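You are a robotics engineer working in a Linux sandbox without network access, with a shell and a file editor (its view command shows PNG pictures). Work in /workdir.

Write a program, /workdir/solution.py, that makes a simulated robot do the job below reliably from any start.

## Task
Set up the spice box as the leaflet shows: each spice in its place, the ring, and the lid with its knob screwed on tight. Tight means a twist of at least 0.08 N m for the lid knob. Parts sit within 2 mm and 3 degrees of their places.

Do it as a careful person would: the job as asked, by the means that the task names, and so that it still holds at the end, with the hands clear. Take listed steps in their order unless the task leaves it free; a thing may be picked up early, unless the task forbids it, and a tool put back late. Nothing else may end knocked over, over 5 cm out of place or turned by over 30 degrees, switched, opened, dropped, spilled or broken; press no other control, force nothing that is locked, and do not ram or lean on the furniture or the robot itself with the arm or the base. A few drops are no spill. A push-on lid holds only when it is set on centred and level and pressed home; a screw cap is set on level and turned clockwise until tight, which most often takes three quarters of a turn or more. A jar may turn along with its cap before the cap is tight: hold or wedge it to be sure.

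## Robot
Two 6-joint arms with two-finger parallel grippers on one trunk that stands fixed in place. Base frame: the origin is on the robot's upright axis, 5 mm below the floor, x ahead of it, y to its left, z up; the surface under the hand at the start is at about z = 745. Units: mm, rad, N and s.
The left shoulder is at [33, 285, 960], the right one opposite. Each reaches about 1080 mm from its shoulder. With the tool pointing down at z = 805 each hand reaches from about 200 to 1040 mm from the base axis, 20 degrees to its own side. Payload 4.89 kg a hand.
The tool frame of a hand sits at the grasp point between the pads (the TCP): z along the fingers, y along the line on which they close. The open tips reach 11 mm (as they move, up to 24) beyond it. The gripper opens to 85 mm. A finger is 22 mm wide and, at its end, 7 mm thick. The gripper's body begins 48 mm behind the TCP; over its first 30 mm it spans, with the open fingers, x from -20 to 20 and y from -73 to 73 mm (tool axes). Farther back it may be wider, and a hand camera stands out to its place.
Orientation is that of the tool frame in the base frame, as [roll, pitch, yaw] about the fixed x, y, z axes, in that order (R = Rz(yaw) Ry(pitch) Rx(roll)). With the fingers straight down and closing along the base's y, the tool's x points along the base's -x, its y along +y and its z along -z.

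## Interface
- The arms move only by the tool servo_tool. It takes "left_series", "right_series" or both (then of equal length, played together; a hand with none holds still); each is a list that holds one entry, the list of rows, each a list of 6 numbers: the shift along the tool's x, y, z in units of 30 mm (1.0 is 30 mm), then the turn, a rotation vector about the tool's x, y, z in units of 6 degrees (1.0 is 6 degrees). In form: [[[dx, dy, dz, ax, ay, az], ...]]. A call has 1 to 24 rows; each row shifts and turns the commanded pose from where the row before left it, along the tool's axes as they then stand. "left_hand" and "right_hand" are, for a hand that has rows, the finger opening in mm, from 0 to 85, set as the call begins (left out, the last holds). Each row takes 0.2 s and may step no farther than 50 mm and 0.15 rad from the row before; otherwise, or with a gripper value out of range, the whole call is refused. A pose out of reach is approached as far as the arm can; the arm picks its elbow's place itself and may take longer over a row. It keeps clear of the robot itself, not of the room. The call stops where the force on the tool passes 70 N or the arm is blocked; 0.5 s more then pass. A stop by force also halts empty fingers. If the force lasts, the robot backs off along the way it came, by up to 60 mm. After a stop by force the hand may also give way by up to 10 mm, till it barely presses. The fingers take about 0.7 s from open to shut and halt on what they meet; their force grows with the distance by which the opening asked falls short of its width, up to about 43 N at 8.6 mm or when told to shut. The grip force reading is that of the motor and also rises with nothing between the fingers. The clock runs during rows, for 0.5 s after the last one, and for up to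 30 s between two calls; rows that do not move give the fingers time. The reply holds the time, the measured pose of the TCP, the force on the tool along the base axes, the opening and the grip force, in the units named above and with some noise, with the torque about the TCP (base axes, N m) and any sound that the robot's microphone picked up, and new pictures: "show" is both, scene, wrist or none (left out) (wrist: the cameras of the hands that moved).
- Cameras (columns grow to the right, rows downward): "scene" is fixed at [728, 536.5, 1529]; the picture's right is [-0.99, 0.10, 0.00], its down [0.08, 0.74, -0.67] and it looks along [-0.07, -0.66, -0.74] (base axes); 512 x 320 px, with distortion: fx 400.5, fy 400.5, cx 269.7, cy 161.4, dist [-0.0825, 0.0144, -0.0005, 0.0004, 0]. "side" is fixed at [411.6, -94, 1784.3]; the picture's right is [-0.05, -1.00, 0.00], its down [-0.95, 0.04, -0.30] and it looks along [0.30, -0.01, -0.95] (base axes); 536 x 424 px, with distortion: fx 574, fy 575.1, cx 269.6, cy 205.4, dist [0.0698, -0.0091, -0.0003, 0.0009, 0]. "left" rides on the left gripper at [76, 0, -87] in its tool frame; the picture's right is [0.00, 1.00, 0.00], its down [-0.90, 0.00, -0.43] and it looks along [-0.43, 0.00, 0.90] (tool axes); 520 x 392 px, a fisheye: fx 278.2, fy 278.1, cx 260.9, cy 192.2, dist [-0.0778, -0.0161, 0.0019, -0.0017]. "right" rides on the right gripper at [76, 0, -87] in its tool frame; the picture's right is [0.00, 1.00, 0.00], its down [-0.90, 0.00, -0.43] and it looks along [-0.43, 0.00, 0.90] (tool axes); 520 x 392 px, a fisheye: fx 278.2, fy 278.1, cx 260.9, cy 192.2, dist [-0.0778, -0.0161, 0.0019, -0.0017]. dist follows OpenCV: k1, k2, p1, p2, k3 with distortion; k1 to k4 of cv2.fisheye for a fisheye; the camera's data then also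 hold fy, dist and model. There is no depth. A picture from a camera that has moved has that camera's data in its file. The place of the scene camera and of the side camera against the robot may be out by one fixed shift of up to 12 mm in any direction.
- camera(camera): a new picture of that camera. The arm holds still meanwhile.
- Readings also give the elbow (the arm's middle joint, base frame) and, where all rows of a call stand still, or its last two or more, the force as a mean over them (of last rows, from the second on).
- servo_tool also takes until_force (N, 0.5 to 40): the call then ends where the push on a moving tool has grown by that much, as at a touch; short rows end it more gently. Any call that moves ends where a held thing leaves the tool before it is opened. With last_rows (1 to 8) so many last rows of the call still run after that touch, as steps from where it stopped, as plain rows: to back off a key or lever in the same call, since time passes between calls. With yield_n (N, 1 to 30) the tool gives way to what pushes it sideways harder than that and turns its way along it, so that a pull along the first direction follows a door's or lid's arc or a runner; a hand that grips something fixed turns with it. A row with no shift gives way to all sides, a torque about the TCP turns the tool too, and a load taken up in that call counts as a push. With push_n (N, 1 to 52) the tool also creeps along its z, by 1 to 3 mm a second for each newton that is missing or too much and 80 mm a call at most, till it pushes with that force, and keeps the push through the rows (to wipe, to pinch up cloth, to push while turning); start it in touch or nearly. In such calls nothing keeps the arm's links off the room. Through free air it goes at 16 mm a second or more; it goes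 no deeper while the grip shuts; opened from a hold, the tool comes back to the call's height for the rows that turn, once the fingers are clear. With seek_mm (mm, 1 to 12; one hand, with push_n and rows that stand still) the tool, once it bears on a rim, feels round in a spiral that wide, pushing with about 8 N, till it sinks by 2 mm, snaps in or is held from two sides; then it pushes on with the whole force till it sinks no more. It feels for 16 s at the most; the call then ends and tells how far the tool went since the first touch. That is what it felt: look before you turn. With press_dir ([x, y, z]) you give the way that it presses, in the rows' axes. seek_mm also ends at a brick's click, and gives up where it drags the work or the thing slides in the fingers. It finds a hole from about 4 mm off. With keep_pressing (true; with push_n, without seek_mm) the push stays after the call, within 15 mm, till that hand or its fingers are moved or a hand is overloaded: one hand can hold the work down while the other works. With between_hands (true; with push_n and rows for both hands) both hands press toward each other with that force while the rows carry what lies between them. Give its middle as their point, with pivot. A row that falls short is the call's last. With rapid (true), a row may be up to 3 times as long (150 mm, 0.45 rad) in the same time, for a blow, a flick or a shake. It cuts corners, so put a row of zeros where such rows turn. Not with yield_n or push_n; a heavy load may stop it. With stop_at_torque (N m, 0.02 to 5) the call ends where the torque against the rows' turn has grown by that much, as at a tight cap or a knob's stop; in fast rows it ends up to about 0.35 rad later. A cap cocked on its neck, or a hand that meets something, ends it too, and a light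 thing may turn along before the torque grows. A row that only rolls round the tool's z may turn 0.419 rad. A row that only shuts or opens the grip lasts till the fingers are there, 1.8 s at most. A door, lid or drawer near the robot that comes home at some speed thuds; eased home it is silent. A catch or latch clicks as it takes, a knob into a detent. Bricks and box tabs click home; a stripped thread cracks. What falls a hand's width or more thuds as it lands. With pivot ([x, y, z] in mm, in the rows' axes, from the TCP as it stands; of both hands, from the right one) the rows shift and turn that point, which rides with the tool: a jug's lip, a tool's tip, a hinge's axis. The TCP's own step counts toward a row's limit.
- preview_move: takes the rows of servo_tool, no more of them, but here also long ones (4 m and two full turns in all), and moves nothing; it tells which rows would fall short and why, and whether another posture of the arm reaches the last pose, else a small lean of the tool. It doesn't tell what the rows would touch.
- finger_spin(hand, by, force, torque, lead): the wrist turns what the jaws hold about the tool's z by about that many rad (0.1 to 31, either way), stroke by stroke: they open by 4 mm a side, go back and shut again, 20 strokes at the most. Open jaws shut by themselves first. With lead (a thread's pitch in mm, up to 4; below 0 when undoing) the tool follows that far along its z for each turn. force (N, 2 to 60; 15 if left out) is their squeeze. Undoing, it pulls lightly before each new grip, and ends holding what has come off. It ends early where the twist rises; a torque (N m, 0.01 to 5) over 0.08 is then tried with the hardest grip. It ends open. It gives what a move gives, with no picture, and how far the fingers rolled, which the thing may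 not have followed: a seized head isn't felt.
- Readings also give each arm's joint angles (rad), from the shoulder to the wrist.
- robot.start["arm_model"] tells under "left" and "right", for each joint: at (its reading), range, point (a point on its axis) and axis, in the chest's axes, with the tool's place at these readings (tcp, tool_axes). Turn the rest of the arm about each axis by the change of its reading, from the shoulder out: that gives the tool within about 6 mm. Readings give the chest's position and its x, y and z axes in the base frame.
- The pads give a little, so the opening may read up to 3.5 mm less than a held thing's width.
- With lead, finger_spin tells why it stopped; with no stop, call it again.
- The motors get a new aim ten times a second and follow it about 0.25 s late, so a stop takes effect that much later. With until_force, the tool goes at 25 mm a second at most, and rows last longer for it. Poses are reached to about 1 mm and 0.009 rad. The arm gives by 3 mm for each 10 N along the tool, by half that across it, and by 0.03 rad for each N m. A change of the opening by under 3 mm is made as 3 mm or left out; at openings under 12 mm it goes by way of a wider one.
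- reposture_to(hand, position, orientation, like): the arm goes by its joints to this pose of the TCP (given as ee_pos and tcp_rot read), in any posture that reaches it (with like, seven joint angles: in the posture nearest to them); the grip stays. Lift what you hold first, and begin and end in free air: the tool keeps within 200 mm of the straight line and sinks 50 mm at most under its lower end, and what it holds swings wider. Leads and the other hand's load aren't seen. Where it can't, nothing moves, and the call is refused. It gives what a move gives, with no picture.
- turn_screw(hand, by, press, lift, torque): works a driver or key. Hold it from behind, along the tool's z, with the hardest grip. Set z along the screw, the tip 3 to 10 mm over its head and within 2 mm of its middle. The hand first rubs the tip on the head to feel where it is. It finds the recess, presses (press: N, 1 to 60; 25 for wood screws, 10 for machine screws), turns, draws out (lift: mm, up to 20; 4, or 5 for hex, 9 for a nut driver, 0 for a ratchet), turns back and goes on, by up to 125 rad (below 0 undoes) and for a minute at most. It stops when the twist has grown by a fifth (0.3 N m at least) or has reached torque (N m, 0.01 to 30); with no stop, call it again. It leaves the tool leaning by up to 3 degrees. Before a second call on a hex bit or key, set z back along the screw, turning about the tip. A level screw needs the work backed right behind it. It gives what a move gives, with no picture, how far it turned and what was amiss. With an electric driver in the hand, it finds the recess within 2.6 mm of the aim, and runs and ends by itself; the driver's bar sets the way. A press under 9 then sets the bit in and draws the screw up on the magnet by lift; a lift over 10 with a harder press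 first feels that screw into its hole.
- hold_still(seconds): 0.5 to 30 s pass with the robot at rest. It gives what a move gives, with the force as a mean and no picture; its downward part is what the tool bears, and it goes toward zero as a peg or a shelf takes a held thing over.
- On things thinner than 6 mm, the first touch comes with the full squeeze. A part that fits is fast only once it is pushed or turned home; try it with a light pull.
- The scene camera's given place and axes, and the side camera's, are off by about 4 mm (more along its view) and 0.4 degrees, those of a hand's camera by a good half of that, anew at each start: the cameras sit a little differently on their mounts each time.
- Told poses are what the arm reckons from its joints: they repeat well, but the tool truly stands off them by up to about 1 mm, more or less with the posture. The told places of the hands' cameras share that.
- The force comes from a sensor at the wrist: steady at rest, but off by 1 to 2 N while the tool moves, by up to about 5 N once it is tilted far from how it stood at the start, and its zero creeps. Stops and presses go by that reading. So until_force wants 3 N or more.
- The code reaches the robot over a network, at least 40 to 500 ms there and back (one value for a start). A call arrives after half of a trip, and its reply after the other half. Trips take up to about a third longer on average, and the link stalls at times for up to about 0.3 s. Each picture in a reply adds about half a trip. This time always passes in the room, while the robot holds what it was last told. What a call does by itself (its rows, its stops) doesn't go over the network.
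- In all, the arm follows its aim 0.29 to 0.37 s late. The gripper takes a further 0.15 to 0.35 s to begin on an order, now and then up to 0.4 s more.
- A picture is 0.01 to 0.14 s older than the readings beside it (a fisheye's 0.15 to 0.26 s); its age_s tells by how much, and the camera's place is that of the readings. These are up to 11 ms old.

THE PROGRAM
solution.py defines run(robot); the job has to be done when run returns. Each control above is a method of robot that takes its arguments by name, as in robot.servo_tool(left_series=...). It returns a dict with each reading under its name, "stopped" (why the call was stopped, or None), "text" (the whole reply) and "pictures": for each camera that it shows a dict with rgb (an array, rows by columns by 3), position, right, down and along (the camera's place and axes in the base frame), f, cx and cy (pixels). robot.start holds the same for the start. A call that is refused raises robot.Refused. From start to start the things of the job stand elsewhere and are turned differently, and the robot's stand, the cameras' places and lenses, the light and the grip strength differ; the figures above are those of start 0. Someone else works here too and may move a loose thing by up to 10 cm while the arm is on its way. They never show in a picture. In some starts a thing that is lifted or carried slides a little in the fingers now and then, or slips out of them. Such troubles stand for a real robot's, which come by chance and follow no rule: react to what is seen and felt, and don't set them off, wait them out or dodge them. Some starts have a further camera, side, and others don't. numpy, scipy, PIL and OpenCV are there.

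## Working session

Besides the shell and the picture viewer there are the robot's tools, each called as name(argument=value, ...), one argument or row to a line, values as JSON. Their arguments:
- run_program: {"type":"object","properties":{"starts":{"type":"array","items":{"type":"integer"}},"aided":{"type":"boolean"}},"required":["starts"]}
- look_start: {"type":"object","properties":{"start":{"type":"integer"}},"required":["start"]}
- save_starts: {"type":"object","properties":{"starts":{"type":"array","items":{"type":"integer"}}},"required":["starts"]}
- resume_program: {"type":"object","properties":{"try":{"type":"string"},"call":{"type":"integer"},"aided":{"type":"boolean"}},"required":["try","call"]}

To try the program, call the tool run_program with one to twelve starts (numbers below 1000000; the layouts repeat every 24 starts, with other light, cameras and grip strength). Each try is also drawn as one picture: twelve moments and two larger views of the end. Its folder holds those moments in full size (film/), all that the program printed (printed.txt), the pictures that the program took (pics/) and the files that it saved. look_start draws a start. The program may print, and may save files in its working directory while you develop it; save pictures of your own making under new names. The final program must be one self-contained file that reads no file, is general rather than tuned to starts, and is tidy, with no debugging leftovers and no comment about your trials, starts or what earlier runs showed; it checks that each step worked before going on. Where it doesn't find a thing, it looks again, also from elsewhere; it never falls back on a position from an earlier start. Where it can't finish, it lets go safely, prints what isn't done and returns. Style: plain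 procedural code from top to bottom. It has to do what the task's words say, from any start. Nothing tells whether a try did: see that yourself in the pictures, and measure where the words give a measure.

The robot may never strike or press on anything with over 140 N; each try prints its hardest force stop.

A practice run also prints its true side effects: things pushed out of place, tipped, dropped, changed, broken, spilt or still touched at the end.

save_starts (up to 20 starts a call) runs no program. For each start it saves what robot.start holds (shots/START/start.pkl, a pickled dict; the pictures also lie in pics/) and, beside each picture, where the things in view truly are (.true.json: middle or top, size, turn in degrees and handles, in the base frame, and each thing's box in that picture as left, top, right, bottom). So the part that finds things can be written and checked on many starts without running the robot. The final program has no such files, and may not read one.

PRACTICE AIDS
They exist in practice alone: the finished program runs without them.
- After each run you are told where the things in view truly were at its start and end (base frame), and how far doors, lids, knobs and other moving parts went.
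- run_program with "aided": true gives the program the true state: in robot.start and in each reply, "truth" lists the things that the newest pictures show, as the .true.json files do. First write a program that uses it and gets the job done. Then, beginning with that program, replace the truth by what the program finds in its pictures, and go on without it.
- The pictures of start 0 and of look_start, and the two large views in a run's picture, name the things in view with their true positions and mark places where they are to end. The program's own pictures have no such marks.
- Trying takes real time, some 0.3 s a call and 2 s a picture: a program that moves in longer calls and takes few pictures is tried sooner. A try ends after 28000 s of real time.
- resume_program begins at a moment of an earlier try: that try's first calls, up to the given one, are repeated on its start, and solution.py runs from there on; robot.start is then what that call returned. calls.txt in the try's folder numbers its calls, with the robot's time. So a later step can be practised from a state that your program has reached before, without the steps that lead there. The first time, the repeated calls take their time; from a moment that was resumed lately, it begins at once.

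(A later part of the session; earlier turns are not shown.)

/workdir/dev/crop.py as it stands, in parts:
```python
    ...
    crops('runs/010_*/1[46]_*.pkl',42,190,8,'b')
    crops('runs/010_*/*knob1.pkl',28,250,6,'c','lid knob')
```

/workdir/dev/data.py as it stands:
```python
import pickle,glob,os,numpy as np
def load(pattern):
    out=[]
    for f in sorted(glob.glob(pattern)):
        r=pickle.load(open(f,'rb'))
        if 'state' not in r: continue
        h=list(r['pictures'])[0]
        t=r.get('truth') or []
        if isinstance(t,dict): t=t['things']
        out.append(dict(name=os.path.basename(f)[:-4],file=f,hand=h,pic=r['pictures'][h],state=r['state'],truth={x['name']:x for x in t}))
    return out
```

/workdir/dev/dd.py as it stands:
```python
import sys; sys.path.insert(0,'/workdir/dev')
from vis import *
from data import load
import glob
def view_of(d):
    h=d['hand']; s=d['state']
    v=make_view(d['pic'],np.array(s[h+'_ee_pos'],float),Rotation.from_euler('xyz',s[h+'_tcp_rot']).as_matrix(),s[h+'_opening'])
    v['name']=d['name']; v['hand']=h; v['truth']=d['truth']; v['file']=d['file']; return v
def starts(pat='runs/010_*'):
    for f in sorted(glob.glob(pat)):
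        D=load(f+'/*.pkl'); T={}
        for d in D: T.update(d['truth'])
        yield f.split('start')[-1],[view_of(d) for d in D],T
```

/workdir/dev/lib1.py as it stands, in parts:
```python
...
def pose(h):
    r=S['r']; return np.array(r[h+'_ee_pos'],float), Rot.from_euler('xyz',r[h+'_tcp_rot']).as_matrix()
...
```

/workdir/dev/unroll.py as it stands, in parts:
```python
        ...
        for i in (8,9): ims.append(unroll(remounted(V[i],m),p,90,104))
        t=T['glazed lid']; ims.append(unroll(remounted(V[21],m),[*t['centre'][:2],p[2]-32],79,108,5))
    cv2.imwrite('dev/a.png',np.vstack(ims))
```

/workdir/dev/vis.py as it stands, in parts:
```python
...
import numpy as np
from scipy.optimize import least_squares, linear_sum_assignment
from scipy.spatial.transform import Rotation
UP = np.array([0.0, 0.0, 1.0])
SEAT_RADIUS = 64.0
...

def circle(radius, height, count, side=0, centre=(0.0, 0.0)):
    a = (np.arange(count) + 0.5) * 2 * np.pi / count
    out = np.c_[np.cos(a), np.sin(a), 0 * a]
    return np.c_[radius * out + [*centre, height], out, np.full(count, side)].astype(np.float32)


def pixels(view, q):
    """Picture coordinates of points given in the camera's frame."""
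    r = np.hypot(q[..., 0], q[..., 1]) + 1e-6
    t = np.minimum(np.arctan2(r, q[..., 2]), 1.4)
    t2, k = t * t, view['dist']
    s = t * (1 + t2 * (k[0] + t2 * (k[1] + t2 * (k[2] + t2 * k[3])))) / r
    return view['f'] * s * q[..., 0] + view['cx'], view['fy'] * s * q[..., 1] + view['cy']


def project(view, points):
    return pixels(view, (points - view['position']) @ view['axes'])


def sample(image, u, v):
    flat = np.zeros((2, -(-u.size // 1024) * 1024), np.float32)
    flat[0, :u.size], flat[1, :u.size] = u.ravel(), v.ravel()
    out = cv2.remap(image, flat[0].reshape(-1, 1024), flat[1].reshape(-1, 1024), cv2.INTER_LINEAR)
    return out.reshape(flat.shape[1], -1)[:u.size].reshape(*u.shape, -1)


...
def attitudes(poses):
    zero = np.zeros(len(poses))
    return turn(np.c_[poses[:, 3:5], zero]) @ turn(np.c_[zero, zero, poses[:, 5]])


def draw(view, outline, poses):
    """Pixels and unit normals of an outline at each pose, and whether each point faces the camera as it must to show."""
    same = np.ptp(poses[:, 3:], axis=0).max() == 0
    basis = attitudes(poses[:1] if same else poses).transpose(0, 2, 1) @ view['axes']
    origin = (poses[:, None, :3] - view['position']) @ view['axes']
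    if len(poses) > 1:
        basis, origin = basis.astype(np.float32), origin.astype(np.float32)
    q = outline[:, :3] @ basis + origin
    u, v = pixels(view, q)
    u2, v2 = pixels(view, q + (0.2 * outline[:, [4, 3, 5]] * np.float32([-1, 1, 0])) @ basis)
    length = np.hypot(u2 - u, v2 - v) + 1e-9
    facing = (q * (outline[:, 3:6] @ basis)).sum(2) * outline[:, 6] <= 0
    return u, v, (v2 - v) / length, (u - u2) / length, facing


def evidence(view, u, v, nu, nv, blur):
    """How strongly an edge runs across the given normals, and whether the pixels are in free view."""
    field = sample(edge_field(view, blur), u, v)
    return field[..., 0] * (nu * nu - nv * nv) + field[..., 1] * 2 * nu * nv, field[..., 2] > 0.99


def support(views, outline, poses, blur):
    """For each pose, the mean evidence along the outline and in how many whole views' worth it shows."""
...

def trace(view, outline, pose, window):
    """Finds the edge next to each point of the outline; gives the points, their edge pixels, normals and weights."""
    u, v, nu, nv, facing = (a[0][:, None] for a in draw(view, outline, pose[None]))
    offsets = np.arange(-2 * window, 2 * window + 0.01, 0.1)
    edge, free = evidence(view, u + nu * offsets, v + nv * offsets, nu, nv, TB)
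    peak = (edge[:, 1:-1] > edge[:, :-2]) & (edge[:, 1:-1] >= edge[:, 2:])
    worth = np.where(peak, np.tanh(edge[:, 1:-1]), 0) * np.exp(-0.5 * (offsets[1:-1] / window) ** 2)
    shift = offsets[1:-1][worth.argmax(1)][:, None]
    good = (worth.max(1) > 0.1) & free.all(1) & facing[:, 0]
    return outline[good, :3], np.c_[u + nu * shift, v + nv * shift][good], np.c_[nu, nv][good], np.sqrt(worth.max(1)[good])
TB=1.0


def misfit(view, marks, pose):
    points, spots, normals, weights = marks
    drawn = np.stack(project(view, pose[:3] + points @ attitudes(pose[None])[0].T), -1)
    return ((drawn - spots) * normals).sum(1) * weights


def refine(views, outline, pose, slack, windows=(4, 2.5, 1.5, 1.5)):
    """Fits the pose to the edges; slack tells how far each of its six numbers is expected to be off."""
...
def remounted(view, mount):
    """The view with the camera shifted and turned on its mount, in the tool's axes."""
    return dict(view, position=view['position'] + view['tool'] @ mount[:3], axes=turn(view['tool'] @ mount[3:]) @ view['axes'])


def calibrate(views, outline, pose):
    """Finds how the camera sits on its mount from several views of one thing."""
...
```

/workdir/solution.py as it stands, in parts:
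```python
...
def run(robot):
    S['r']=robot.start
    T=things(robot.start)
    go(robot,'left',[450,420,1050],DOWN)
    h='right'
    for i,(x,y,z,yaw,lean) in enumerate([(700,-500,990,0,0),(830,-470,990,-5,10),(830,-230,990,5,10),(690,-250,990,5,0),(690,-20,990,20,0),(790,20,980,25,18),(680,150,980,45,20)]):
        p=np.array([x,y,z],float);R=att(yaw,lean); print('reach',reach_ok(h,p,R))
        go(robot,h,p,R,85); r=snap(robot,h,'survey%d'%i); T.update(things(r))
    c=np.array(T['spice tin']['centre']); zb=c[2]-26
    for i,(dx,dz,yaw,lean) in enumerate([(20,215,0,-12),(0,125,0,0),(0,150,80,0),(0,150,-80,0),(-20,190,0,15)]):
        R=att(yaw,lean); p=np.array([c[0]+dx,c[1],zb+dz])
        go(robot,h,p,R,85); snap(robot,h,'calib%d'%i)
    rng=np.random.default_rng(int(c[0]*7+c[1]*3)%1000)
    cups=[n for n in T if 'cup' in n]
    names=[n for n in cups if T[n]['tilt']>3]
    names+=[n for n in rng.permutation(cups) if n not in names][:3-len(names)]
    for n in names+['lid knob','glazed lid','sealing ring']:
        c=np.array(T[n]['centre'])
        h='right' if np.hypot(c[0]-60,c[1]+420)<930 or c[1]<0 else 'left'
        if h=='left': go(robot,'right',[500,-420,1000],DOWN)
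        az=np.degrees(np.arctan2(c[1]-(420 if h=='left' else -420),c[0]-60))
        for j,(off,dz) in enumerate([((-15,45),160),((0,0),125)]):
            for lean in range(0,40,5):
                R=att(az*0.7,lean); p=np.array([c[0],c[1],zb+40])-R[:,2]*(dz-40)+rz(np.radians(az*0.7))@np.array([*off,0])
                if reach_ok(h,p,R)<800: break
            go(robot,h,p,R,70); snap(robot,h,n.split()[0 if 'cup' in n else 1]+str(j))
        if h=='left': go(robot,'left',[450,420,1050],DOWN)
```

View /workdir/dev/a.png

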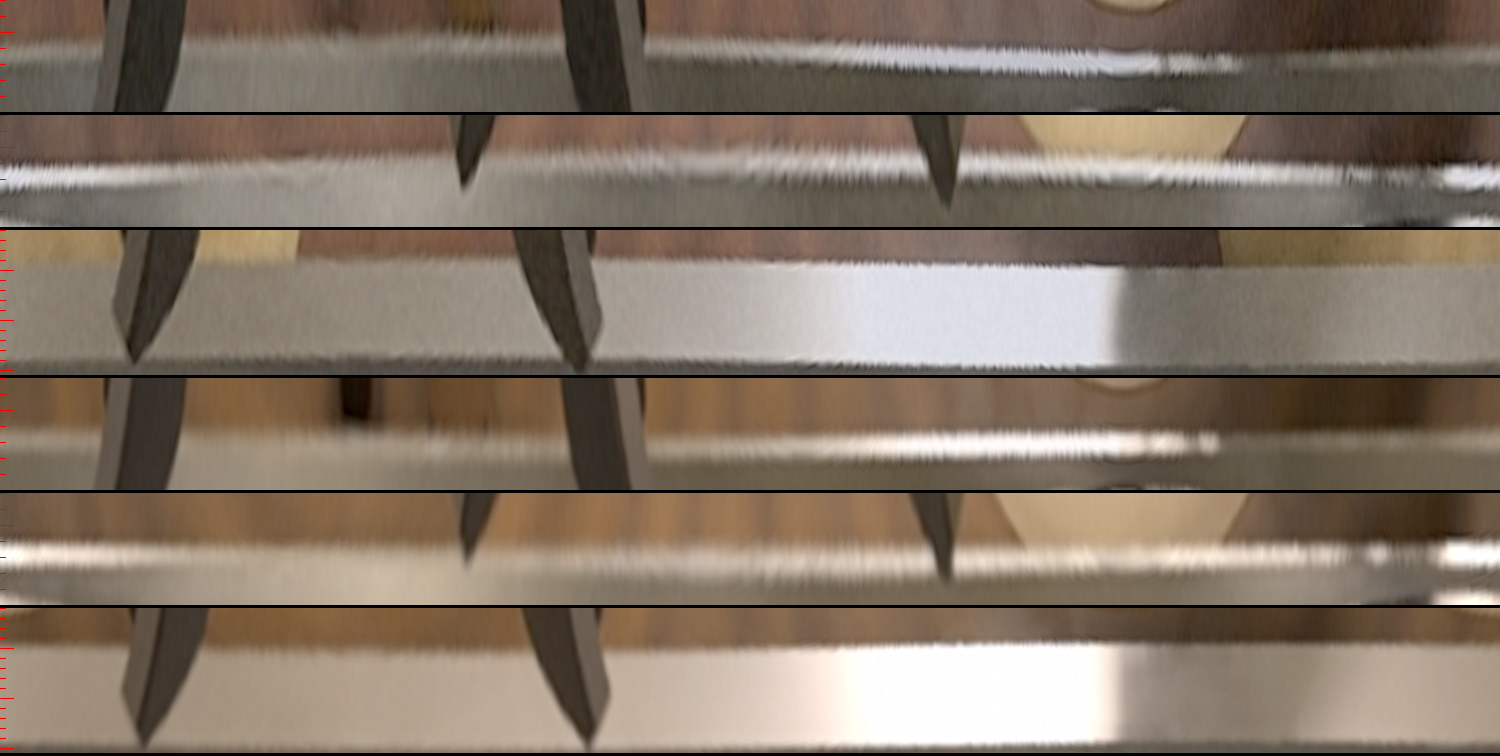

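```bash
cd /workdir; python - <<'E'
s=open('dev/vis.py').read()
a=s.index('def circle('); b=s.index('def pixels(')
s=s[:a]+'''def circle(radius, height, count, tint, side=0, centre=(0.0, 0.0)):
    """Outline points: place, outward direction, side on which they show (1 near, -1 far), colour of the inside."""
    a = (np.arange(count) + 0.5) * 2 * np.pi / count
    out = np.c_[np.cos(a), np.sin(a), 0 * a]
    return np.c_[radius * out + [*centre, height], out, np.full(count, side), np.tile(tint, (count, 1))].astype(np.float32)


STEEL = np.array([-0.2, 0.2, 1.0])
TEAL = np.array([-1.0, 0.6, 0.4])
BLACK = np.array([-1.0, 0.0, 0.6])


'''+s[b:]
s=s.replace("return u, v, (v2 - v) / length, (u - u2) / length, facing","return u, v, (v - v2) / length, (u2 - u) / length, facing")
a=s.index('def trace('); b=s.index('def misfit(')
s=s[:a]+'''def trace(view, outline, pose, window):
    """Finds the edge next to each point of the outline; gives the points, their edge pixels, normals and weights."""
    u, v, nu, nv, facing = (a[0][:, None] for a in draw(view, outline, pose[None]))
    offsets = np.arange(-2 * window - 2, 2 * window + 2.01, 0.1)
    profile = sum(sample(view['rgb'], u + nu * offsets - nv * k, v + nv * offsets + nu * k) for k in (-2, -1, 0, 1, 2))
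    level = (profile * outline[:, None, 7:10]).sum(2) / (profile.mean((1, 2))[:, None] + 100)
    fall = -10 * gaussian_filter1d(level, 6, axis=1, order=1, mode='nearest')
    peak = (fall > np.roll(fall, 1, 1)) & (fall >= np.roll(fall, -1, 1)) & (np.abs(offsets) <= 2 * window)
    worth = peak * fall / (np.abs(fall) + 0.05) * np.exp(-0.5 * (offsets / window) ** 2)
    shift = offsets[worth.argmax(1)][:, None]
    free = sample(view['free'], u + nu * (shift + [-3, 0, 3]), v + nv * (shift + [-3, 0, 3]))[..., 0].all(1)
    good = (worth.max(1) > 0.1) & free & facing[:, 0]
    return outline[good, :3], np.c_[u + nu * shift, v + nv * shift][good], np.c_[nu, nv][good], np.sqrt(worth.max(1)[good])


'''+s[b:]
s=s.replace("from scipy.optimize","from scipy.ndimage import gaussian_filter1d\nfrom scipy.optimize")
open('dev/vis.py','w').write(s)
E
cat > /tmp/a.py <<'E'
import sys,time,pickle; sys.path.insert(0,'/workdir/dev')
from dd import *
np.set_printoptions(precision=2,suppress=True,linewidth=150)
M={}
O=np.vstack([circle(98,0,120,STEEL),circle(96,0,120,-STEEL)])
for s,V,T in starts():
    t=T['spice tin']; pose=np.array([*t['centre'][:2],t['foot_top_z'][1],0,0,np.radians(t['yaw']+90)],float)
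    t0=time.time()
    W=V[7:12]+V[3:5]
    m,p,e=calibrate(W,O,pose)
    M[s]=(m,p)
    r=[]
    for part in (O[:120],O[120:]):
        r.append(np.median(np.concatenate([misfit(remounted(v,m),k,p)/k[3] for v in W for k in [trace(remounted(v,m),part,p,1.5)]])))
    per=np.array([refine([remounted(v,m)],O,p,[5,5,5,.001,.001,.001],(1.5,1.5))[:3]-p[:3] for v in W[:5]])
    print(s,m[:3],np.degrees(m[3:]),(p-pose)[:3],np.degrees(p[3:5]),round(e,2),np.array(r),per.std(0),round(time.time()-t0,1))
pickle.dump(M,open('dev/mounts.pk','wb'))
E
python /tmp/a.py
```

```text
24 [-0.06 -0.23  1.19] [-0.14 -0.02  0.01] [ 0.3  -0.38 -0.07] [ 0.23 -0.18] 0.48 [-0.4  0.7] [0.1  0.14 0.11] 0.4
26 [-0.12  0.71 -1.53] [ 0.09 -0.18 -0.22] [0.05 0.65 0.82] [-0.05  0.03] 0.22 [-0.   0.5] [0.06 0.17 0.16] 0.4
27 [-0.6   0.72 -0.52] [-0.01 -0.2   0.05] [-0.38  0.91 -0.27] [ 0.12 -0.03] 0.22 [-0.1  0.4] [0.11 0.1  0.09] 0.4
28 [-0.5   2.86  3.63] [ 0.1   0.1  -0.01] [-0.1   0.25 -0.07] [ 0.11 -0.15] 0.4 [-0.4  0.6] [0.06 0.06 0.08] 0.4
32 [ 1.27  2.33 -2.86] [ 0.02 -0.2  -0.14] [-0.34 -0.49 -0.59] [ 0.06 -0.13] 0.37 [-0.4  0.5] [0.13 0.16 0.21] 0.4
33 [ 0.99  1.49 -0.13] [ 0.2  -0.19 -0.04] [-0.47  1.32 -0.67] [ 0.18 -0.02] 0.29 [-0.2  0.4] [0.07 0.1  0.2 ] 0.4
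37 [2.72 1.83 0.19] [ 0.05 -0.04  0.05] [-0.6   0.74  0.19] [0.16 0.01] 0.33 [-0.2  0.6] [0.13 0.15 0.16] 0.4
39 [-0.4   0.43  3.21] [-0.1   0.05  0.24] [ 0.2  -0.47  0.08] [ 0.04 -0.11] 0.38 [-0.4  0.5] [0.04 0.06 0.09] 0.4
42 [ 0.57  3.03 -5.69] [ 0.08 -0.24  0.01] [ 0.19  0.61 -0.63] [0.05 0.01] 0.24 [-0.1  0.5] [0.11 0.22 0.18] 0.4
44 [ 3.4   2.28 -0.84] [-0.29 -0.11  0.27] [-0.02 -0.27 -0.72] [0.11 0.  ] 0.25 [-0.2  0.3] [0.07 0.19 0.12] 0.3
46 [ 2.27  2.63 -1.8 ] [-0.16 -0.03  0.02] [ 0.22 -0.21 -0.35] [-0.13  0.03] 0.38 [-0.3  0.5] [0.11 0.07 0.07] 0.4
47 [ 0.01  2.33 -0.67] [-0.39 -0.2  -0.03] [-0.39 -0.01  0.36] [0.17 0.07] 0.24 [0.2 0.8] [0.32 0.24 0.31] 0.5
```

```bash
cd /workdir; cat > /tmp/a.py <<'E'
import sys,time,pickle; sys.path.insert(0,'/workdir/dev')
from dd import *
np.set_printoptions(precision=2,suppress=True,linewidth=150)
M=pickle.load(open('dev/mounts.pk','rb'))
# signed-gradient and unsigned evidence maps over (r,h), near / far side
items=[('spice tin','calib',(20,40),(-2,16),'seat'),('spice tin','calib',(88,104),(-4,56),None),('glazed lid','lid',(76,106),(-2,26),None),('glazed lid','lid',(0,16),(14,36),None),('sealing ring','ring',(84,102),(-2,16),None),('cup','',(18,31),(-2,42),None),('lid knob','knob',(6,20),(-2,30),None)]
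acc={}
for s,V,T in starts():
    m,p=M[s]; t=T['spice tin']; off=p[:3]-[*t['centre'][:2],t['foot_top_z'][1]]
    for k,(name,key,rr,hh,mode) in enumerate(items):
        for n,t in T.items():
            if name not in n or t.get('tilt',0)>1: continue
            c=np.array([*t['centre'][:2],p[2]-52]) if name!='spice tin' else p[:3]-[0,0,52]
            kk=key or n.split()[0]
            for v in V:
                if v['hand']!='right' or not (kk in v['name'] or 'survey' in v['name']): continue
                v=remounted(v,m); d=c-v['position']
                if np.hypot(*d[:2])>0.9*abs(d[2]): continue
                r,h=np.meshgrid(np.arange(rr[0],rr[1],.25),np.arange(hh[1],hh[0],-.25))
                for a in np.arange(24)*np.pi/12:
                    o=np.array([np.cos(a),np.sin(a),0]); cc=c+o*np.mean(rr)-v['position']; f=-(cc@o)/abs(cc[2])
                    if abs(f)<0.15: continue
                    P=c+r[...,None]*o+h[...,None]*UP; u,w=project(v,P); u2,w2=project(v,P+0.2*np.array([-o[1],o[0],0])); L=np.hypot(u2-u,w2-w)
                    e,fr=evidence(v,u,w,(w-w2)/L,(u2-u)/L,0.3)
                    A=acc.setdefault((k,f>0),[0,0]); A[0]+=np.tanh(e*.5)*fr; A[1]+=fr*1.
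ims=[]
for k,(name,key,rr,hh,mode) in enumerate(items):
    col=[]
    for near in (False,True):
        A=acc[(k,near)]; E=A[0]/(A[1]+1); im=cv2.applyColorMap(np.clip(E/E.max()*255,0,255).astype(np.uint8),cv2.COLORMAP_TURBO)
        z=min(2.5,400/im.shape[0]); im=cv2.resize(im,None,fx=z,fy=z)
        for x in range(rr[0],rr[1]):
            if x%5==0: cv2.putText(im,'|%d'%x,(int((x-rr[0])*4*z)-2,im.shape[0]-2),0,.35,(255,255,255),1)
        for y in range(hh[0],hh[1]):
            if y%5==0: cv2.putText(im,'-%d'%y,(0,int((hh[1]-y)*4*z)+3),0,.35,(255,255,255),1)
        col.append(np.pad(im,((0,410-im.shape[0]),(0,6),(0,0))))
        from scipy.ndimage import maximum_filter
        pk=np.argwhere((E==maximum_filter(E,9))&(E>0.4*E.max()))
        print(name,'near' if near else 'far',sorted([(round(float(E[i,j]),2),rr[0]+j/4,hh[1]-i/4) for i,j in pk.tolist()])[::-1][:6])
    ims.append(np.vstack(col))
cv2.imwrite('dev/a.png',np.hstack(ims))
E
python /tmp/a.py
```

```text
spice tin far [(0.67, 26.5, 4.0), (0.51, 29.5, 7.0)]
spice tin near [(0.58, 25.0, 4.5), (0.54, 30.5, 4.75), (0.24, 36.5, 15.75)]
spice tin far [(0.76, 98.25, 52.5), (0.64, 94.5, 56.0), (0.59, 96.25, 3.5)]
spice tin near [(0.86, 98.75, 52.25), (0.5, 96.75, -1.75)]
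glazed lid far [(0.86, 81.5, 19.0), (0.81, 101.75, 18.75)]
glazed lid near [(0.87, 101.75, 18.0), (0.86, 81.5, 18.25)]
glazed lid far [(0.68, 12.25, 20.5)]
glazed lid near [(0.79, 12.0, 20.5), (0.36, 2.75, 20.5)]
sealing ring far [(0.69, 89.5, 12.0), (0.66, 97.75, 11.75), (0.64, 91.0, -1.0), (0.48, 101.75, -1.75)]
sealing ring near [(0.69, 97.75, 12.0), (0.68, 90.0, 14.25)]
cup far [(0.7, 23.75, 38.0), (0.41, 26.25, 26.0)]
cup near [(0.76, 26.25, 37.0), (0.64, 25.5, 0.5)]
lid knob far [(0.71, 16.0, 23.25)]
lid knob near [(0.57, 13.0, 4.75), (0.53, 13.75, 19.5)]
```

View /workdir/dev/a.png

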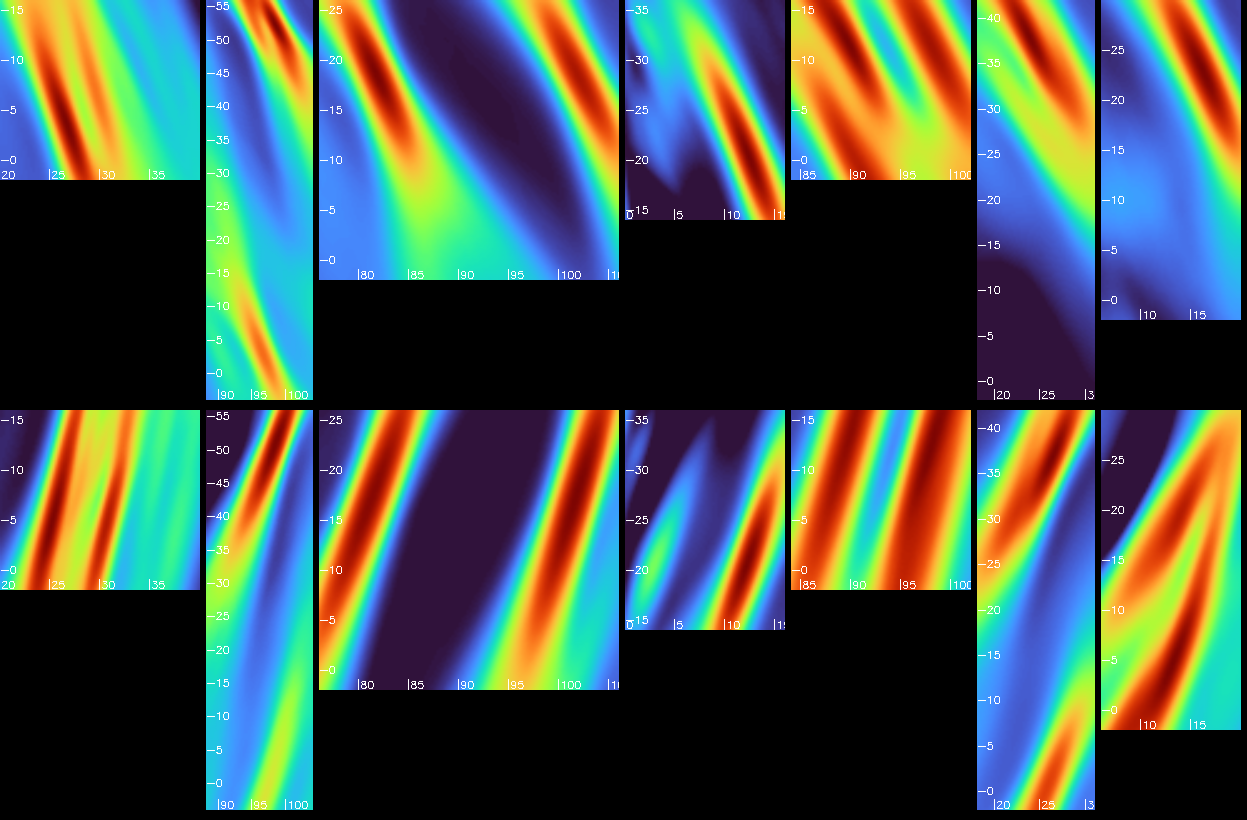

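```bash
cd /workdir; cat >> dev/vis.py <<'E'


def spoke(angle):
    return np.array([np.cos(angle), np.sin(angle), 0.0])


SEAT_RINGS = np.vstack([circle(28, -46.5, 16, STEEL, 0, SEAT_RADIUS * spoke(k * np.pi / 3)[:2]) for k in range(6)])
SKETCH = {
    'tin': np.vstack([circle(97, 0, 40, STEEL), circle(96, -48.5, 16, STEEL, -1)]),
    'lid': np.vstack([circle(101.6, 0, 28, STEEL), circle(81.5, 0, 28, -STEEL), circle(12, 2, 8, STEEL)]),
    'ring': np.vstack([circle(97.8, 0, 28, TEAL), circle(89.5, 0, 28, -TEAL)]),
    'cup': np.vstack([circle(25.2, 0, 24, STEEL), circle(25.6, -37.5, 12, STEEL, 1)]),
    'knob': np.vstack([circle(16, -4, 20, BLACK, -1), circle(15.7, -13, 20, BLACK, 1)]),
}
OUTLINE = {
    'tin': np.vstack([circle(98.1, 0, 120, STEEL), circle(95.7, 0, 120, -STEEL)]),
    'lid': np.vstack([circle(101.6, 0, 100, STEEL), circle(81.5, 0, 100, -STEEL), circle(12.1, 2, 32, STEEL)]),
    'ring': np.vstack([circle(97.8, 0, 100, TEAL, -1), circle(89.5, 0, 100, -TEAL, 1),
                       circle(97.8, 0, 100, np.ones(3) / 2, 1), circle(89.5, 0, 100, -np.ones(3) / 2, -1)]),
    'cup': np.vstack([circle(26.2, 0, 60, STEEL), circle(24.0, 0, 60, -STEEL)]),
    'knob': np.vstack([circle(16, -4, 60, BLACK, -1), circle(15.7, -13, 60, BLACK, 1)]),
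}


def grid(centre, span, step, heights, lean=(0.0, 0.0)):
    xs, ys = (c + np.arange(-s, s + 0.1, step) for c, s in zip(centre, span))
    return np.stack(np.meshgrid(xs, ys, heights, lean[0], lean[1], 0.0), -1).reshape(-1, 6)


def peaks(views, outline, poses, blur, count, apart):
    """The best poses that lie apart from each other."""
    score = np.concatenate([support(views, outline, poses[i:i + 4000], blur)[0] for i in range(0, len(poses), 4000)])
    found = []
    while len(found) < count and score.max() > 0:
        found.append(poses[score.argmax()])
        score[np.hypot(*(poses[:, :2] - found[-1][:2]).T) < apart] = 0
    return found


def climb(views, outline, pose, spread):
    """Searches round a pose, by ever closer random trials, for the one with the most evidence."""
    rng = np.random.default_rng(0)
    best, cover = np.array(pose, float)[None], np.diag(np.square(spread))
    for blur in (2.5, 2.5, 2.5, 1.2, 1.2, 1.2, 1.2, 1.2):
        trials = np.vstack([best, rng.multivariate_normal(best[:3].mean(0), cover, 300)])
        score = support(views, outline, trials, blur)[0] - 0.004 * np.square((trials - pose) / np.maximum(spread, 1e-9)).sum(1)
        best = trials[np.argsort(-score)[:20]]
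        cover = 0.15 * cover + np.cov(best.T)
    return best[0]
E
cat > /tmp/a.py <<'E'
import sys,time,pickle; sys.path.insert(0,'/workdir/dev')
from dd import *
np.set_printoptions(precision=1,suppress=True,linewidth=150)
M=pickle.load(open('dev/mounts.pk','rb'))
for s,V,T in starts():
    t0=time.time(); out=[]
    W=[V[0],V[3],V[4]]
    c=peaks(W,SKETCH['tin'],grid((700,-100),(250,400),8,np.arange(783,832,8)),2.5,2,60)
    c=[climb(W,SKETCH['tin'],p,[4,4,5,0,0,0]) for p in c]
    t=T['spice tin']; out.append('tin %s %s'%(c[0][:3]-[*t['centre'][:2],t['foot_top_z'][1]],np.round(support(W,SKETCH['tin'],np.array(c),1.2)[0]*100)))
    m,p=M[s]; V=[remounted(v,m) for v in V]; zb=p[2]-52
    y=np.repeat(p[None],61,0); y[:,5]=np.radians(np.arange(-30,31)); sc=support(V[7:12],SEAT_RINGS,y,1.2)[0]
    out.append('yaw %d %.2f %.2f'%(sc.argmax()-30-(t['yaw']+90),sc.max(),sc.min()))
    W=V[:8]
    for k,n,h in (('lid','glazed lid',18.5),('ring','sealing ring',12),('knob','lid knob',27)):
        c=peaks(W,SKETCH[k],grid((p[0]+50,p[1]),(280,500),8 if k!='knob' else 5,[zb+h]),2.5,2 if k!='knob' else 12,60 if k!='knob' else 20)
        c=np.array([climb(W,SKETCH[k],q,[4,4,4,0,0,0]) for q in c]); sc=support(W,SKETCH[k],c,1.2)[0]; o=np.argsort(-sc)
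        out.append('%s %s %s'%(k,c[o[0],:3]-[*T[n]['centre'][:2],zb+h],np.round(sc[o[:3]]*100)))
    print(s,' | '.join(out),round(time.time()-t0,1))
E
python /tmp/a.py
```

```text
24 tin [-0.5 -1.8  1.2] [69. 49.] | yaw -2 0.66 -0.07 | lid [-0.3  0.3  0.1] [84. 46.] | ring [-0.3 -0.6 -0.1] [77. 48.] | knob [ 0.  -0.1 -2.6] [73. 55. 52.] 2.4
26 tin [-0.3 -0.1 -1.9] [74. 59.] | yaw 1 0.69 -0.07 | lid [ 0.5  0.  -0.3] [79. 43.] | ring [-0.1  0.4 -1.1] [78. 49.] | knob [-0.4  0.3 -1.5] [72. 50. 50.] 2.3
27 tin [-1.5 -0.5 -0.4] [72. 51.] | yaw 1 0.68 -0.08 | lid [0.3 1.1 0.4] [84. 45.] | ring [-0.7  0.7 -0.6] [78. 46.] | knob [-0.5  1.1 -1.3] [74. 49. 48.] 2.3
28 tin [-0.  -2.6  4. ] [68. 56.] | yaw -1 0.66 -0.05 | lid [0.2 0.3 0.1] [82. 45.] | ring [ 0.7  1.  -1.6] [76. 44.] | knob [ 1.1  0.6 -2.8] [68. 53. 50.] 2.3
32 tin [-0.9 -3.2 -2.6] [71. 42.] | yaw -1 0.67 -0.08 | lid [ 0.  -0.   0.6] [84. 50.] | ring [ 0.5 -0.1 -0.7] [79. 46.] | knob [ 0.6 -0.8 -2.7] [66. 54. 51.] 2.4
33 tin [ 0.6  0.6 -1.6] [73. 61.] | yaw -2 0.69 -0.07 | lid [1.  1.2 0. ] [79. 44.] | ring [-0.1  1.2 -0.8] [78. 46.] | knob [ 0.7  0.5 -1.4] [72. 50. 49.] 2.3
37 tin [ 2.3 -1.2  0.2] [70. 50.] | yaw -1 0.69 -0.07 | lid [-0.6  0.7 -0. ] [86. 46.] | ring [-0.5 -0.1 -0.5] [77. 49.] | knob [-0.2  1.1  0.4] [65. 54. 52.] 2.4
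39 tin [-0.4 -2.6  4.2] [70. 51.] | yaw -2 0.67 -0.08 | lid [-0.2 -0.   0.4] [84. 46.] | ring [-0.5 -0.7 -0.4] [78. 47.] | knob [ 0.9 -0.7 -3.5] [70. 56. 54.] 2.4
42 tin [-0.8 -2.4 -6.3] [73. 40.] | yaw -1 0.69 -0.07 | lid [ 0.6 -0.3 -0.7] [83. 46.] | ring [ 0.5 -0.4 -0.5] [79. 47.] | knob [ 1.2  0.1 -2.2] [66. 54. 54.] 2.3
44 tin [ 2.6 -3.5 -1.7] [70. 36.] | yaw 1 0.67 -0.09 | lid [-0.4 -0.7  0.1] [78. 47.] | ring [ 0.5 -0.2 -0.9] [79. 47.] | knob [-0.3 -0.6  0.4] [71. 52. 52.] 2.4
46 tin [ 3.3 -3.9 -2.7] [71. 51.] | yaw -1 0.68 -0.07 | lid [-0.3 -0.7  0.2] [84. 48.] | ring [-0.1 -0.8 -0.5] [79. 47.] | knob [ 1.3  0.2 -4.3] [66. 54. 53.] 2.4
47 tin [-0.5 -5.7 -1.5] [70. 48.] | yaw -1 0.67 -0.06 | lid [ 0.   0.7 -0.8] [84. 50.] | ring [ 0.5 -0.9 -0.7] [77. 49.] | knob [-0.1 -0.9 -2. ] [59. 51. 51.] 2.4
```

```bash
cd /workdir; cat > /tmp/a.py <<'E'
import sys,time,pickle; sys.path.insert(0,'/workdir/dev')
from dd import *
np.set_printoptions(precision=1,suppress=True,linewidth=170)
M=pickle.load(open('dev/mounts.pk','rb'))
def seats(*cs): return np.vstack([circle(r,h-52,32,STEEL,sd,SEAT_RADIUS*spoke(k*np.pi/3)[:2]) for k in range(6) for r,h,sd in cs])
models=[(seats((28,5.5,0)),3.0),(seats((26,4.3,0),(30,5,0)),1.2),(seats((26,4.3,0),(30,5,0)),2.0),(seats((26.5,4,-1),(29.5,7,-1),(25.3,5,1),(30.5,4.5,1)),1.2)]
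ims=[]
for s,V,T in starts():
    m,p=M[s]; V=[remounted(v,m) for v in V]; t=T['spice tin']
    P=np.array([v['centre'][:2] for n,v in T.items() if 'cup' in n and abs((v['yaw']-t['yaw'])%360-180)<0.1])
    d=np.linalg.svd(P-P.mean(0))[2][0]; ty=np.degrees(np.arctan(-d[0]/d[1]))
    y=np.repeat(p[None],101,0); a=ty+np.linspace(-5,5,101); y[:,5]=np.radians(a); y[:,3:5]=0
    out=[]
    for O,b in models:
        out.append('%5.1f %s'%(a[support(V[7:12],O,y,b)[0].argmax()]-ty,np.array([a[support([v],O,y,b)[0].argmax()]-ty for v in V[7:12]])))
    print(s,'%5.1f %3d'%(ty,t['yaw']+90),' | '.join(out))
    if s in('26','39','44'):
        g=grid(p[:2],(100,100),0.4,[p[2]-47])[:,:3]; u,w=project(V[8],g); im=sample(V[8]['rgb'],u,w).reshape(501,501,3)
        ims.append((255*(im/255)**0.7).astype(np.uint8)[:,:,::-1])
cv2.imwrite('dev/a.png',np.hstack(ims))
E
python /tmp/a.py
```

```text
24   2.8   3  -0.1 [ 0.  -0.2 -0.2  0.   0. ] |  -0.1 [ 0.  -0.1  0.  -0.1 -0.1] |  -0.1 [-0.1 -0.1 -0.1  0.  -0.1] |  -0.1 [-0.1 -0.1  0.   0.  -0.1]
26 -13.7 -14   0.0 [ 0.2 -0.1  0.   0.1 -0.1] |   0.0 [ 0.1 -0.1  0.   0.2 -0.1] |   0.0 [ 0.1 -0.1  0.   0.1 -0.1] |   0.0 [ 0.1 -0.2 -0.1  0.2 -0.2]
27  -7.1  -7   0.1 [ 0.   0.   0.1  0.3 -0.1] |  -0.1 [-0.1 -0.1 -0.1  0.  -0.1] |   0.0 [0.  0.  0.1 0.1 0. ] |   0.0 [-0.1  0.   0.   0.  -0.1]
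28   9.3   9  -0.1 [ 0.2 -0.4 -0.2  0.2 -0.2] |   0.0 [ 0.1 -0.1  0.   0.1  0. ] |   0.0 [ 0.2 -0.3 -0.1  0.1 -0.1] |   0.0 [0.1 0.  0.  0.  0. ]
32   2.4   2   0.0 [ 0.1  0.  -0.1  0.2  0. ] |   0.1 [0.1 0.1 0.1 0.2 0.1] |   0.1 [0.1 0.1 0.  0.2 0.1] |   0.1 [ 0.1  0.   0.   0.  -0.2]
33  -6.4  -6  -0.1 [ 0.  -0.1 -0.2  0.  -0.1] |  -0.1 [ 0.1 -0.1 -0.2 -0.1 -0.2] |  -0.1 [ 0.  -0.1 -0.1  0.  -0.2] |  -0.1 [ 0.  -0.1 -0.1  0.  -0.2]
37  10.3  10  -0.1 [ 0.  -0.3  0.   0.1 -0.1] |   0.0 [0.  0.  0.1 0.1 0. ] |   0.0 [ 0.1  0.   0.1  0.1 -0.1] |   0.0 [0.  0.3 0.1 0.1 0. ]
39  -2.4  -2  -0.1 [-0.1 -0.1 -0.2 -0.1 -0.3] |  -0.1 [-0.2 -0.2 -0.2  0.  -0.1] |  -0.1 [-0.1 -0.1 -0.2  0.  -0.2] |  -0.1 [-0.2 -0.2 -0.1  0.1 -0.1]
42   2.0   2  -0.2 [-0.1 -0.3 -0.3  0.  -0.3] |  -0.1 [-0.1 -0.1 -0.2  0.  -0.1] |  -0.1 [-0.1 -0.2 -0.2  0.  -0.3] |  -0.1 [-0.1 -0.1 -0.1  0.  -0.2]
44 -14.5 -14   0.0 [ 0.   0.1  0.1  0.1 -0.2] |  -0.1 [ 0.  -0.1 -0.1  0.1 -0.3] |   0.0 [ 0.1  0.   0.   0.1 -0.2] |  -0.1 [ 0.  -0.2 -0.1  0.1 -0.2]
46  -0.9  -1   0.1 [0.2 0.1 0.  0.1 0. ] |   0.1 [0.2 0.  0.  0.1 0. ] |   0.1 [0.2 0.  0.  0.1 0. ] |   0.0 [0.2 0.  0.  0.1 0.2]
47  11.4  11  -0.1 [-0.2 -0.3 -0.1  0.  -0.1] |   0.0 [-0.1  0.  -0.1  0.1  0. ] |  -0.1 [-0.1 -0.1 -0.1  0.   0. ] |   0.0 [ 0.   0.  -0.3  0.2  0. ]
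```

View /workdir/dev/a.png

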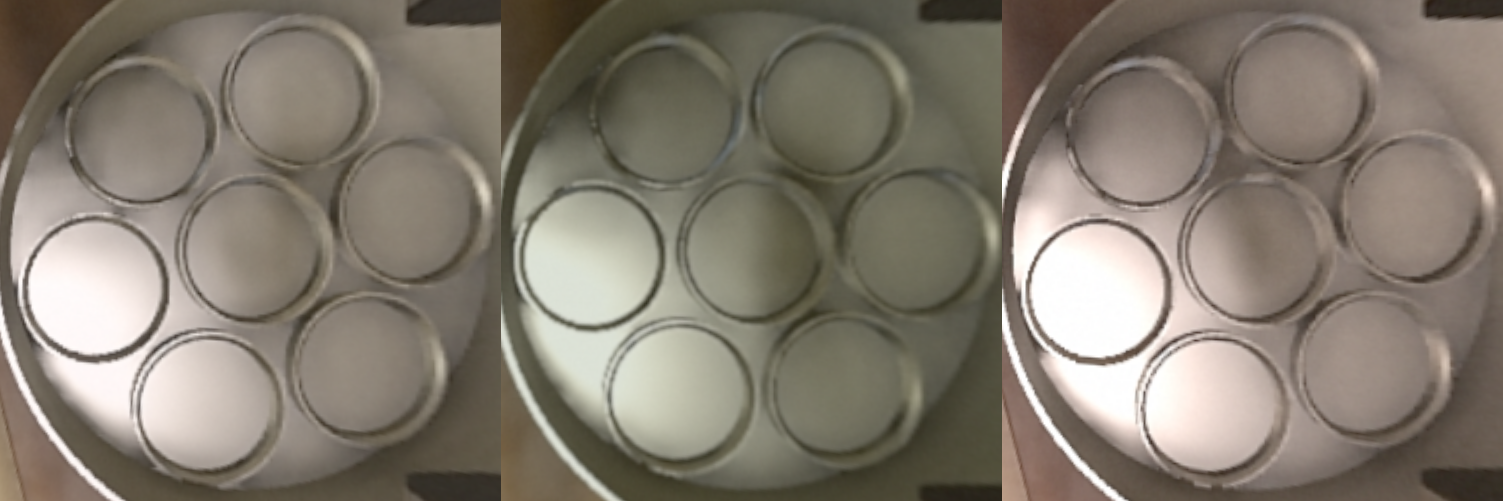

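```bash
cd /workdir; python - <<'E'
s=open('dev/vis.py').read()
a=s.index('SEAT_RINGS ='); b=s.index('SKETCH =')
s=s[:a]+s[b:]
s+='''

def colour(views, pose, radius, depth):
    """The log colour of a disc of a thing in each view that shows it from above, and the weight of each view."""
    tilt = attitudes(pose[None])[0]
    disc = np.vstack([circle(radius * k, -depth, 12, UP)[:, :3] for k in (0.3, 0.65, 1)]) @ tilt.T + pose[:3]
    colours, weights = [], []
    for view in views:
        u, v = project(view, disc)
        ray = view['position'] - pose[:3]
        steep = ray @ tilt[:, 2] / np.linalg.norm(ray)
        colours.append(np.log(np.median(sample(view['rgb'], u, v), axis=0) + 8))
        weights.append(sample(view['free'], u, v).all() * max(steep - 0.45, 0) ** 2)
    return np.array(colours), np.array(weights)
'''
open('dev/vis.py','w').write(s)
E
cat > /tmp/a.py <<'E'
import sys,time,pickle; sys.path.insert(0,'/workdir/dev')
from dd import *
np.set_printoptions(precision=1,suppress=True,linewidth=170)
M=pickle.load(open('dev/mounts.pk','rb')); OUT={}
for s,V,T in starts():
    t0=time.time()
    m,p=M[s]; V=[remounted(v,m) for v in V]; zb=p[2]-52
    W=V[:7]; c=[]
    for lean in [(0,0)]+[0.33*spoke(a)[:2] for a in np.arange(4)*np.pi/2]:
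        g=grid((p[0]+80,p[1]),(240,500),5,[zb+(38 if not any(lean) else 33)],lean)
        g=g[np.hypot(*(g[:,:2]-p[:2]).T)>115]
        c+=peaks(W,SKETCH['cup'],g,2.5,12,25)
    t1=time.time()
    c=peaks(W,SKETCH['cup'],np.array(c),2.0,24,12)
    c=np.array([climb(W,SKETCH['cup'],q,[3,3,4,0.12,0.12,0]) for q in c]); c=np.array(peaks(W,SKETCH['cup'],c,1.2,11,40)); sc=support(W,SKETCH['cup'],c,1.2)[0]
    out=[]; OUT[s]={}
    for q,x in zip(c,sc):
        mid=q[:3]-19*attitudes(q[None])[0][:,2]
        n=min((n for n in T if 'cup' in n),key=lambda n:np.linalg.norm(T[n]['centre']-mid)); e=np.linalg.norm(T[n]['centre']-mid)
        if e<12: out.append('%s %d e%.0f'%(n[:3],x*100,e)+(' t%d/%d'%(np.degrees(np.hypot(*q[3:5])),T[n]['tilt']) if T[n]['tilt']>1 or np.hypot(*q[3:5])>.08 else '')); OUT[s][n]=q
        else: out.append('-- %d (%d,%d,%d)'%(x*100,*(q[:2]-p[:2]),q[2]-zb))
    print(s,' | '.join(out[:10]),round(t1-t0,1),round(time.time()-t1,1))
pickle.dump(OUT,open('dev/cups.pk','wb'))
E
python /tmp/a.py
```

```text
24 clo 73 e2 | mus 72 e2 | tur 72 e1 | chi 71 e0 | sal 71 e1 | car 67 e1 | cor 57 e1 t16/17 | -- 52 (326,432,42) | -- 46 (322,486,36) | -- 45 (299,-381,26) 1.4 1.2
26 tur 80 e1 | car 78 e1 | clo 76 e1 | mus 76 e3 | chi 74 e1 | cor 70 e1 | sal 57 e1 t17/19 | -- 45 (279,-486,34) | -- 42 (276,-439,43) | -- 41 (207,-165,39) 1.3 1.2
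27 clo 77 e2 | tur 77 e2 | mus 75 e2 | sal 72 e2 | car 72 e1 | cor 72 e2 | chi 68 e2 t19/21 | -- 42 (259,82,43) | -- 42 (211,370,23) | -- 39 (90,485,26) 1.3 1.2
28 clo 74 e1 | mus 73 e2 | sal 72 e1 | car 72 e1 | tur 71 e3 | chi 67 e2 t21/21 | cor 65 e1 | -- 51 (296,500,26) | -- 49 (297,445,33) | -- 40 (226,151,43) 1.3 1.1
32 tur 71 e1 | chi 70 e1 | clo 70 e2 | mus 67 e2 | car 66 e2 | sal 64 e1 | cor 57 e1 t19/21 | -- 43 (231,291,27) | -- 43 (323,501,43) | -- 43 (241,-84,50) 1.3 1.1
33 tur 79 e2 | car 76 e1 | mus 75 e3 | clo 74 e3 | sal 72 e2 | chi 71 e1 | cor 60 e2 t17/17 | -- 59 (324,-451,37) | -- 52 (312,-499,39) | -- 40 (225,-136,39) 1.4 1.1
37 mus 78 e1 | tur 72 e2 | sal 72 e1 | car 71 e1 | clo 71 e1 | chi 64 e1 | cor 64 e1 t18/19 | -- 49 (273,493,26) | -- 47 (274,442,30) | -- 46 (42,481,46) 1.4 1.3
39 clo 75 e1 | tur 73 e1 | chi 72 e1 | mus 71 e2 | sal 69 e1 | car 68 e1 | cor 60 e2 t16/18 | -- 48 (323,-439,43) | -- 42 (320,-333,38) | -- 42 (229,-105,51) 1.3 1.2
42 tur 78 e1 | clo 74 e2 | chi 74 e2 | mus 73 e1 | car 71 e1 | sal 67 e2 | cor 59 e2 t18/19 | -- 55 (322,390,44) | -- 49 (324,444,41) | -- 48 (322,502,39) 1.3 1.2
44 tur 79 e2 | mus 78 e2 | clo 77 e2 | cor 71 e2 | chi 70 e1 | car 69 e1 | sal 66 e1 | -- 54 (284,-428,25) | -- 54 (277,-386,38) | -- 52 (179,480,43) 1.3 1.2
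46 tur 78 e1 | mus 74 e2 | clo 73 e2 | car 71 e1 | sal 71 e1 | cor 69 e1 | chi 69 e2 t21/22 | -- 46 (317,-329,23) | -- 44 (234,-97,49) | -- 44 (320,-415,31) 1.3 1.1
47 mus 77 e2 | car 73 e0 | tur 71 e1 | cor 71 e2 | clo 70 e1 | chi 67 e2 | sal 66 e1 | -- 50 (-8,395,25) | -- 48 (271,460,28) | -- 47 (258,417,40) 1.2 1.2
```

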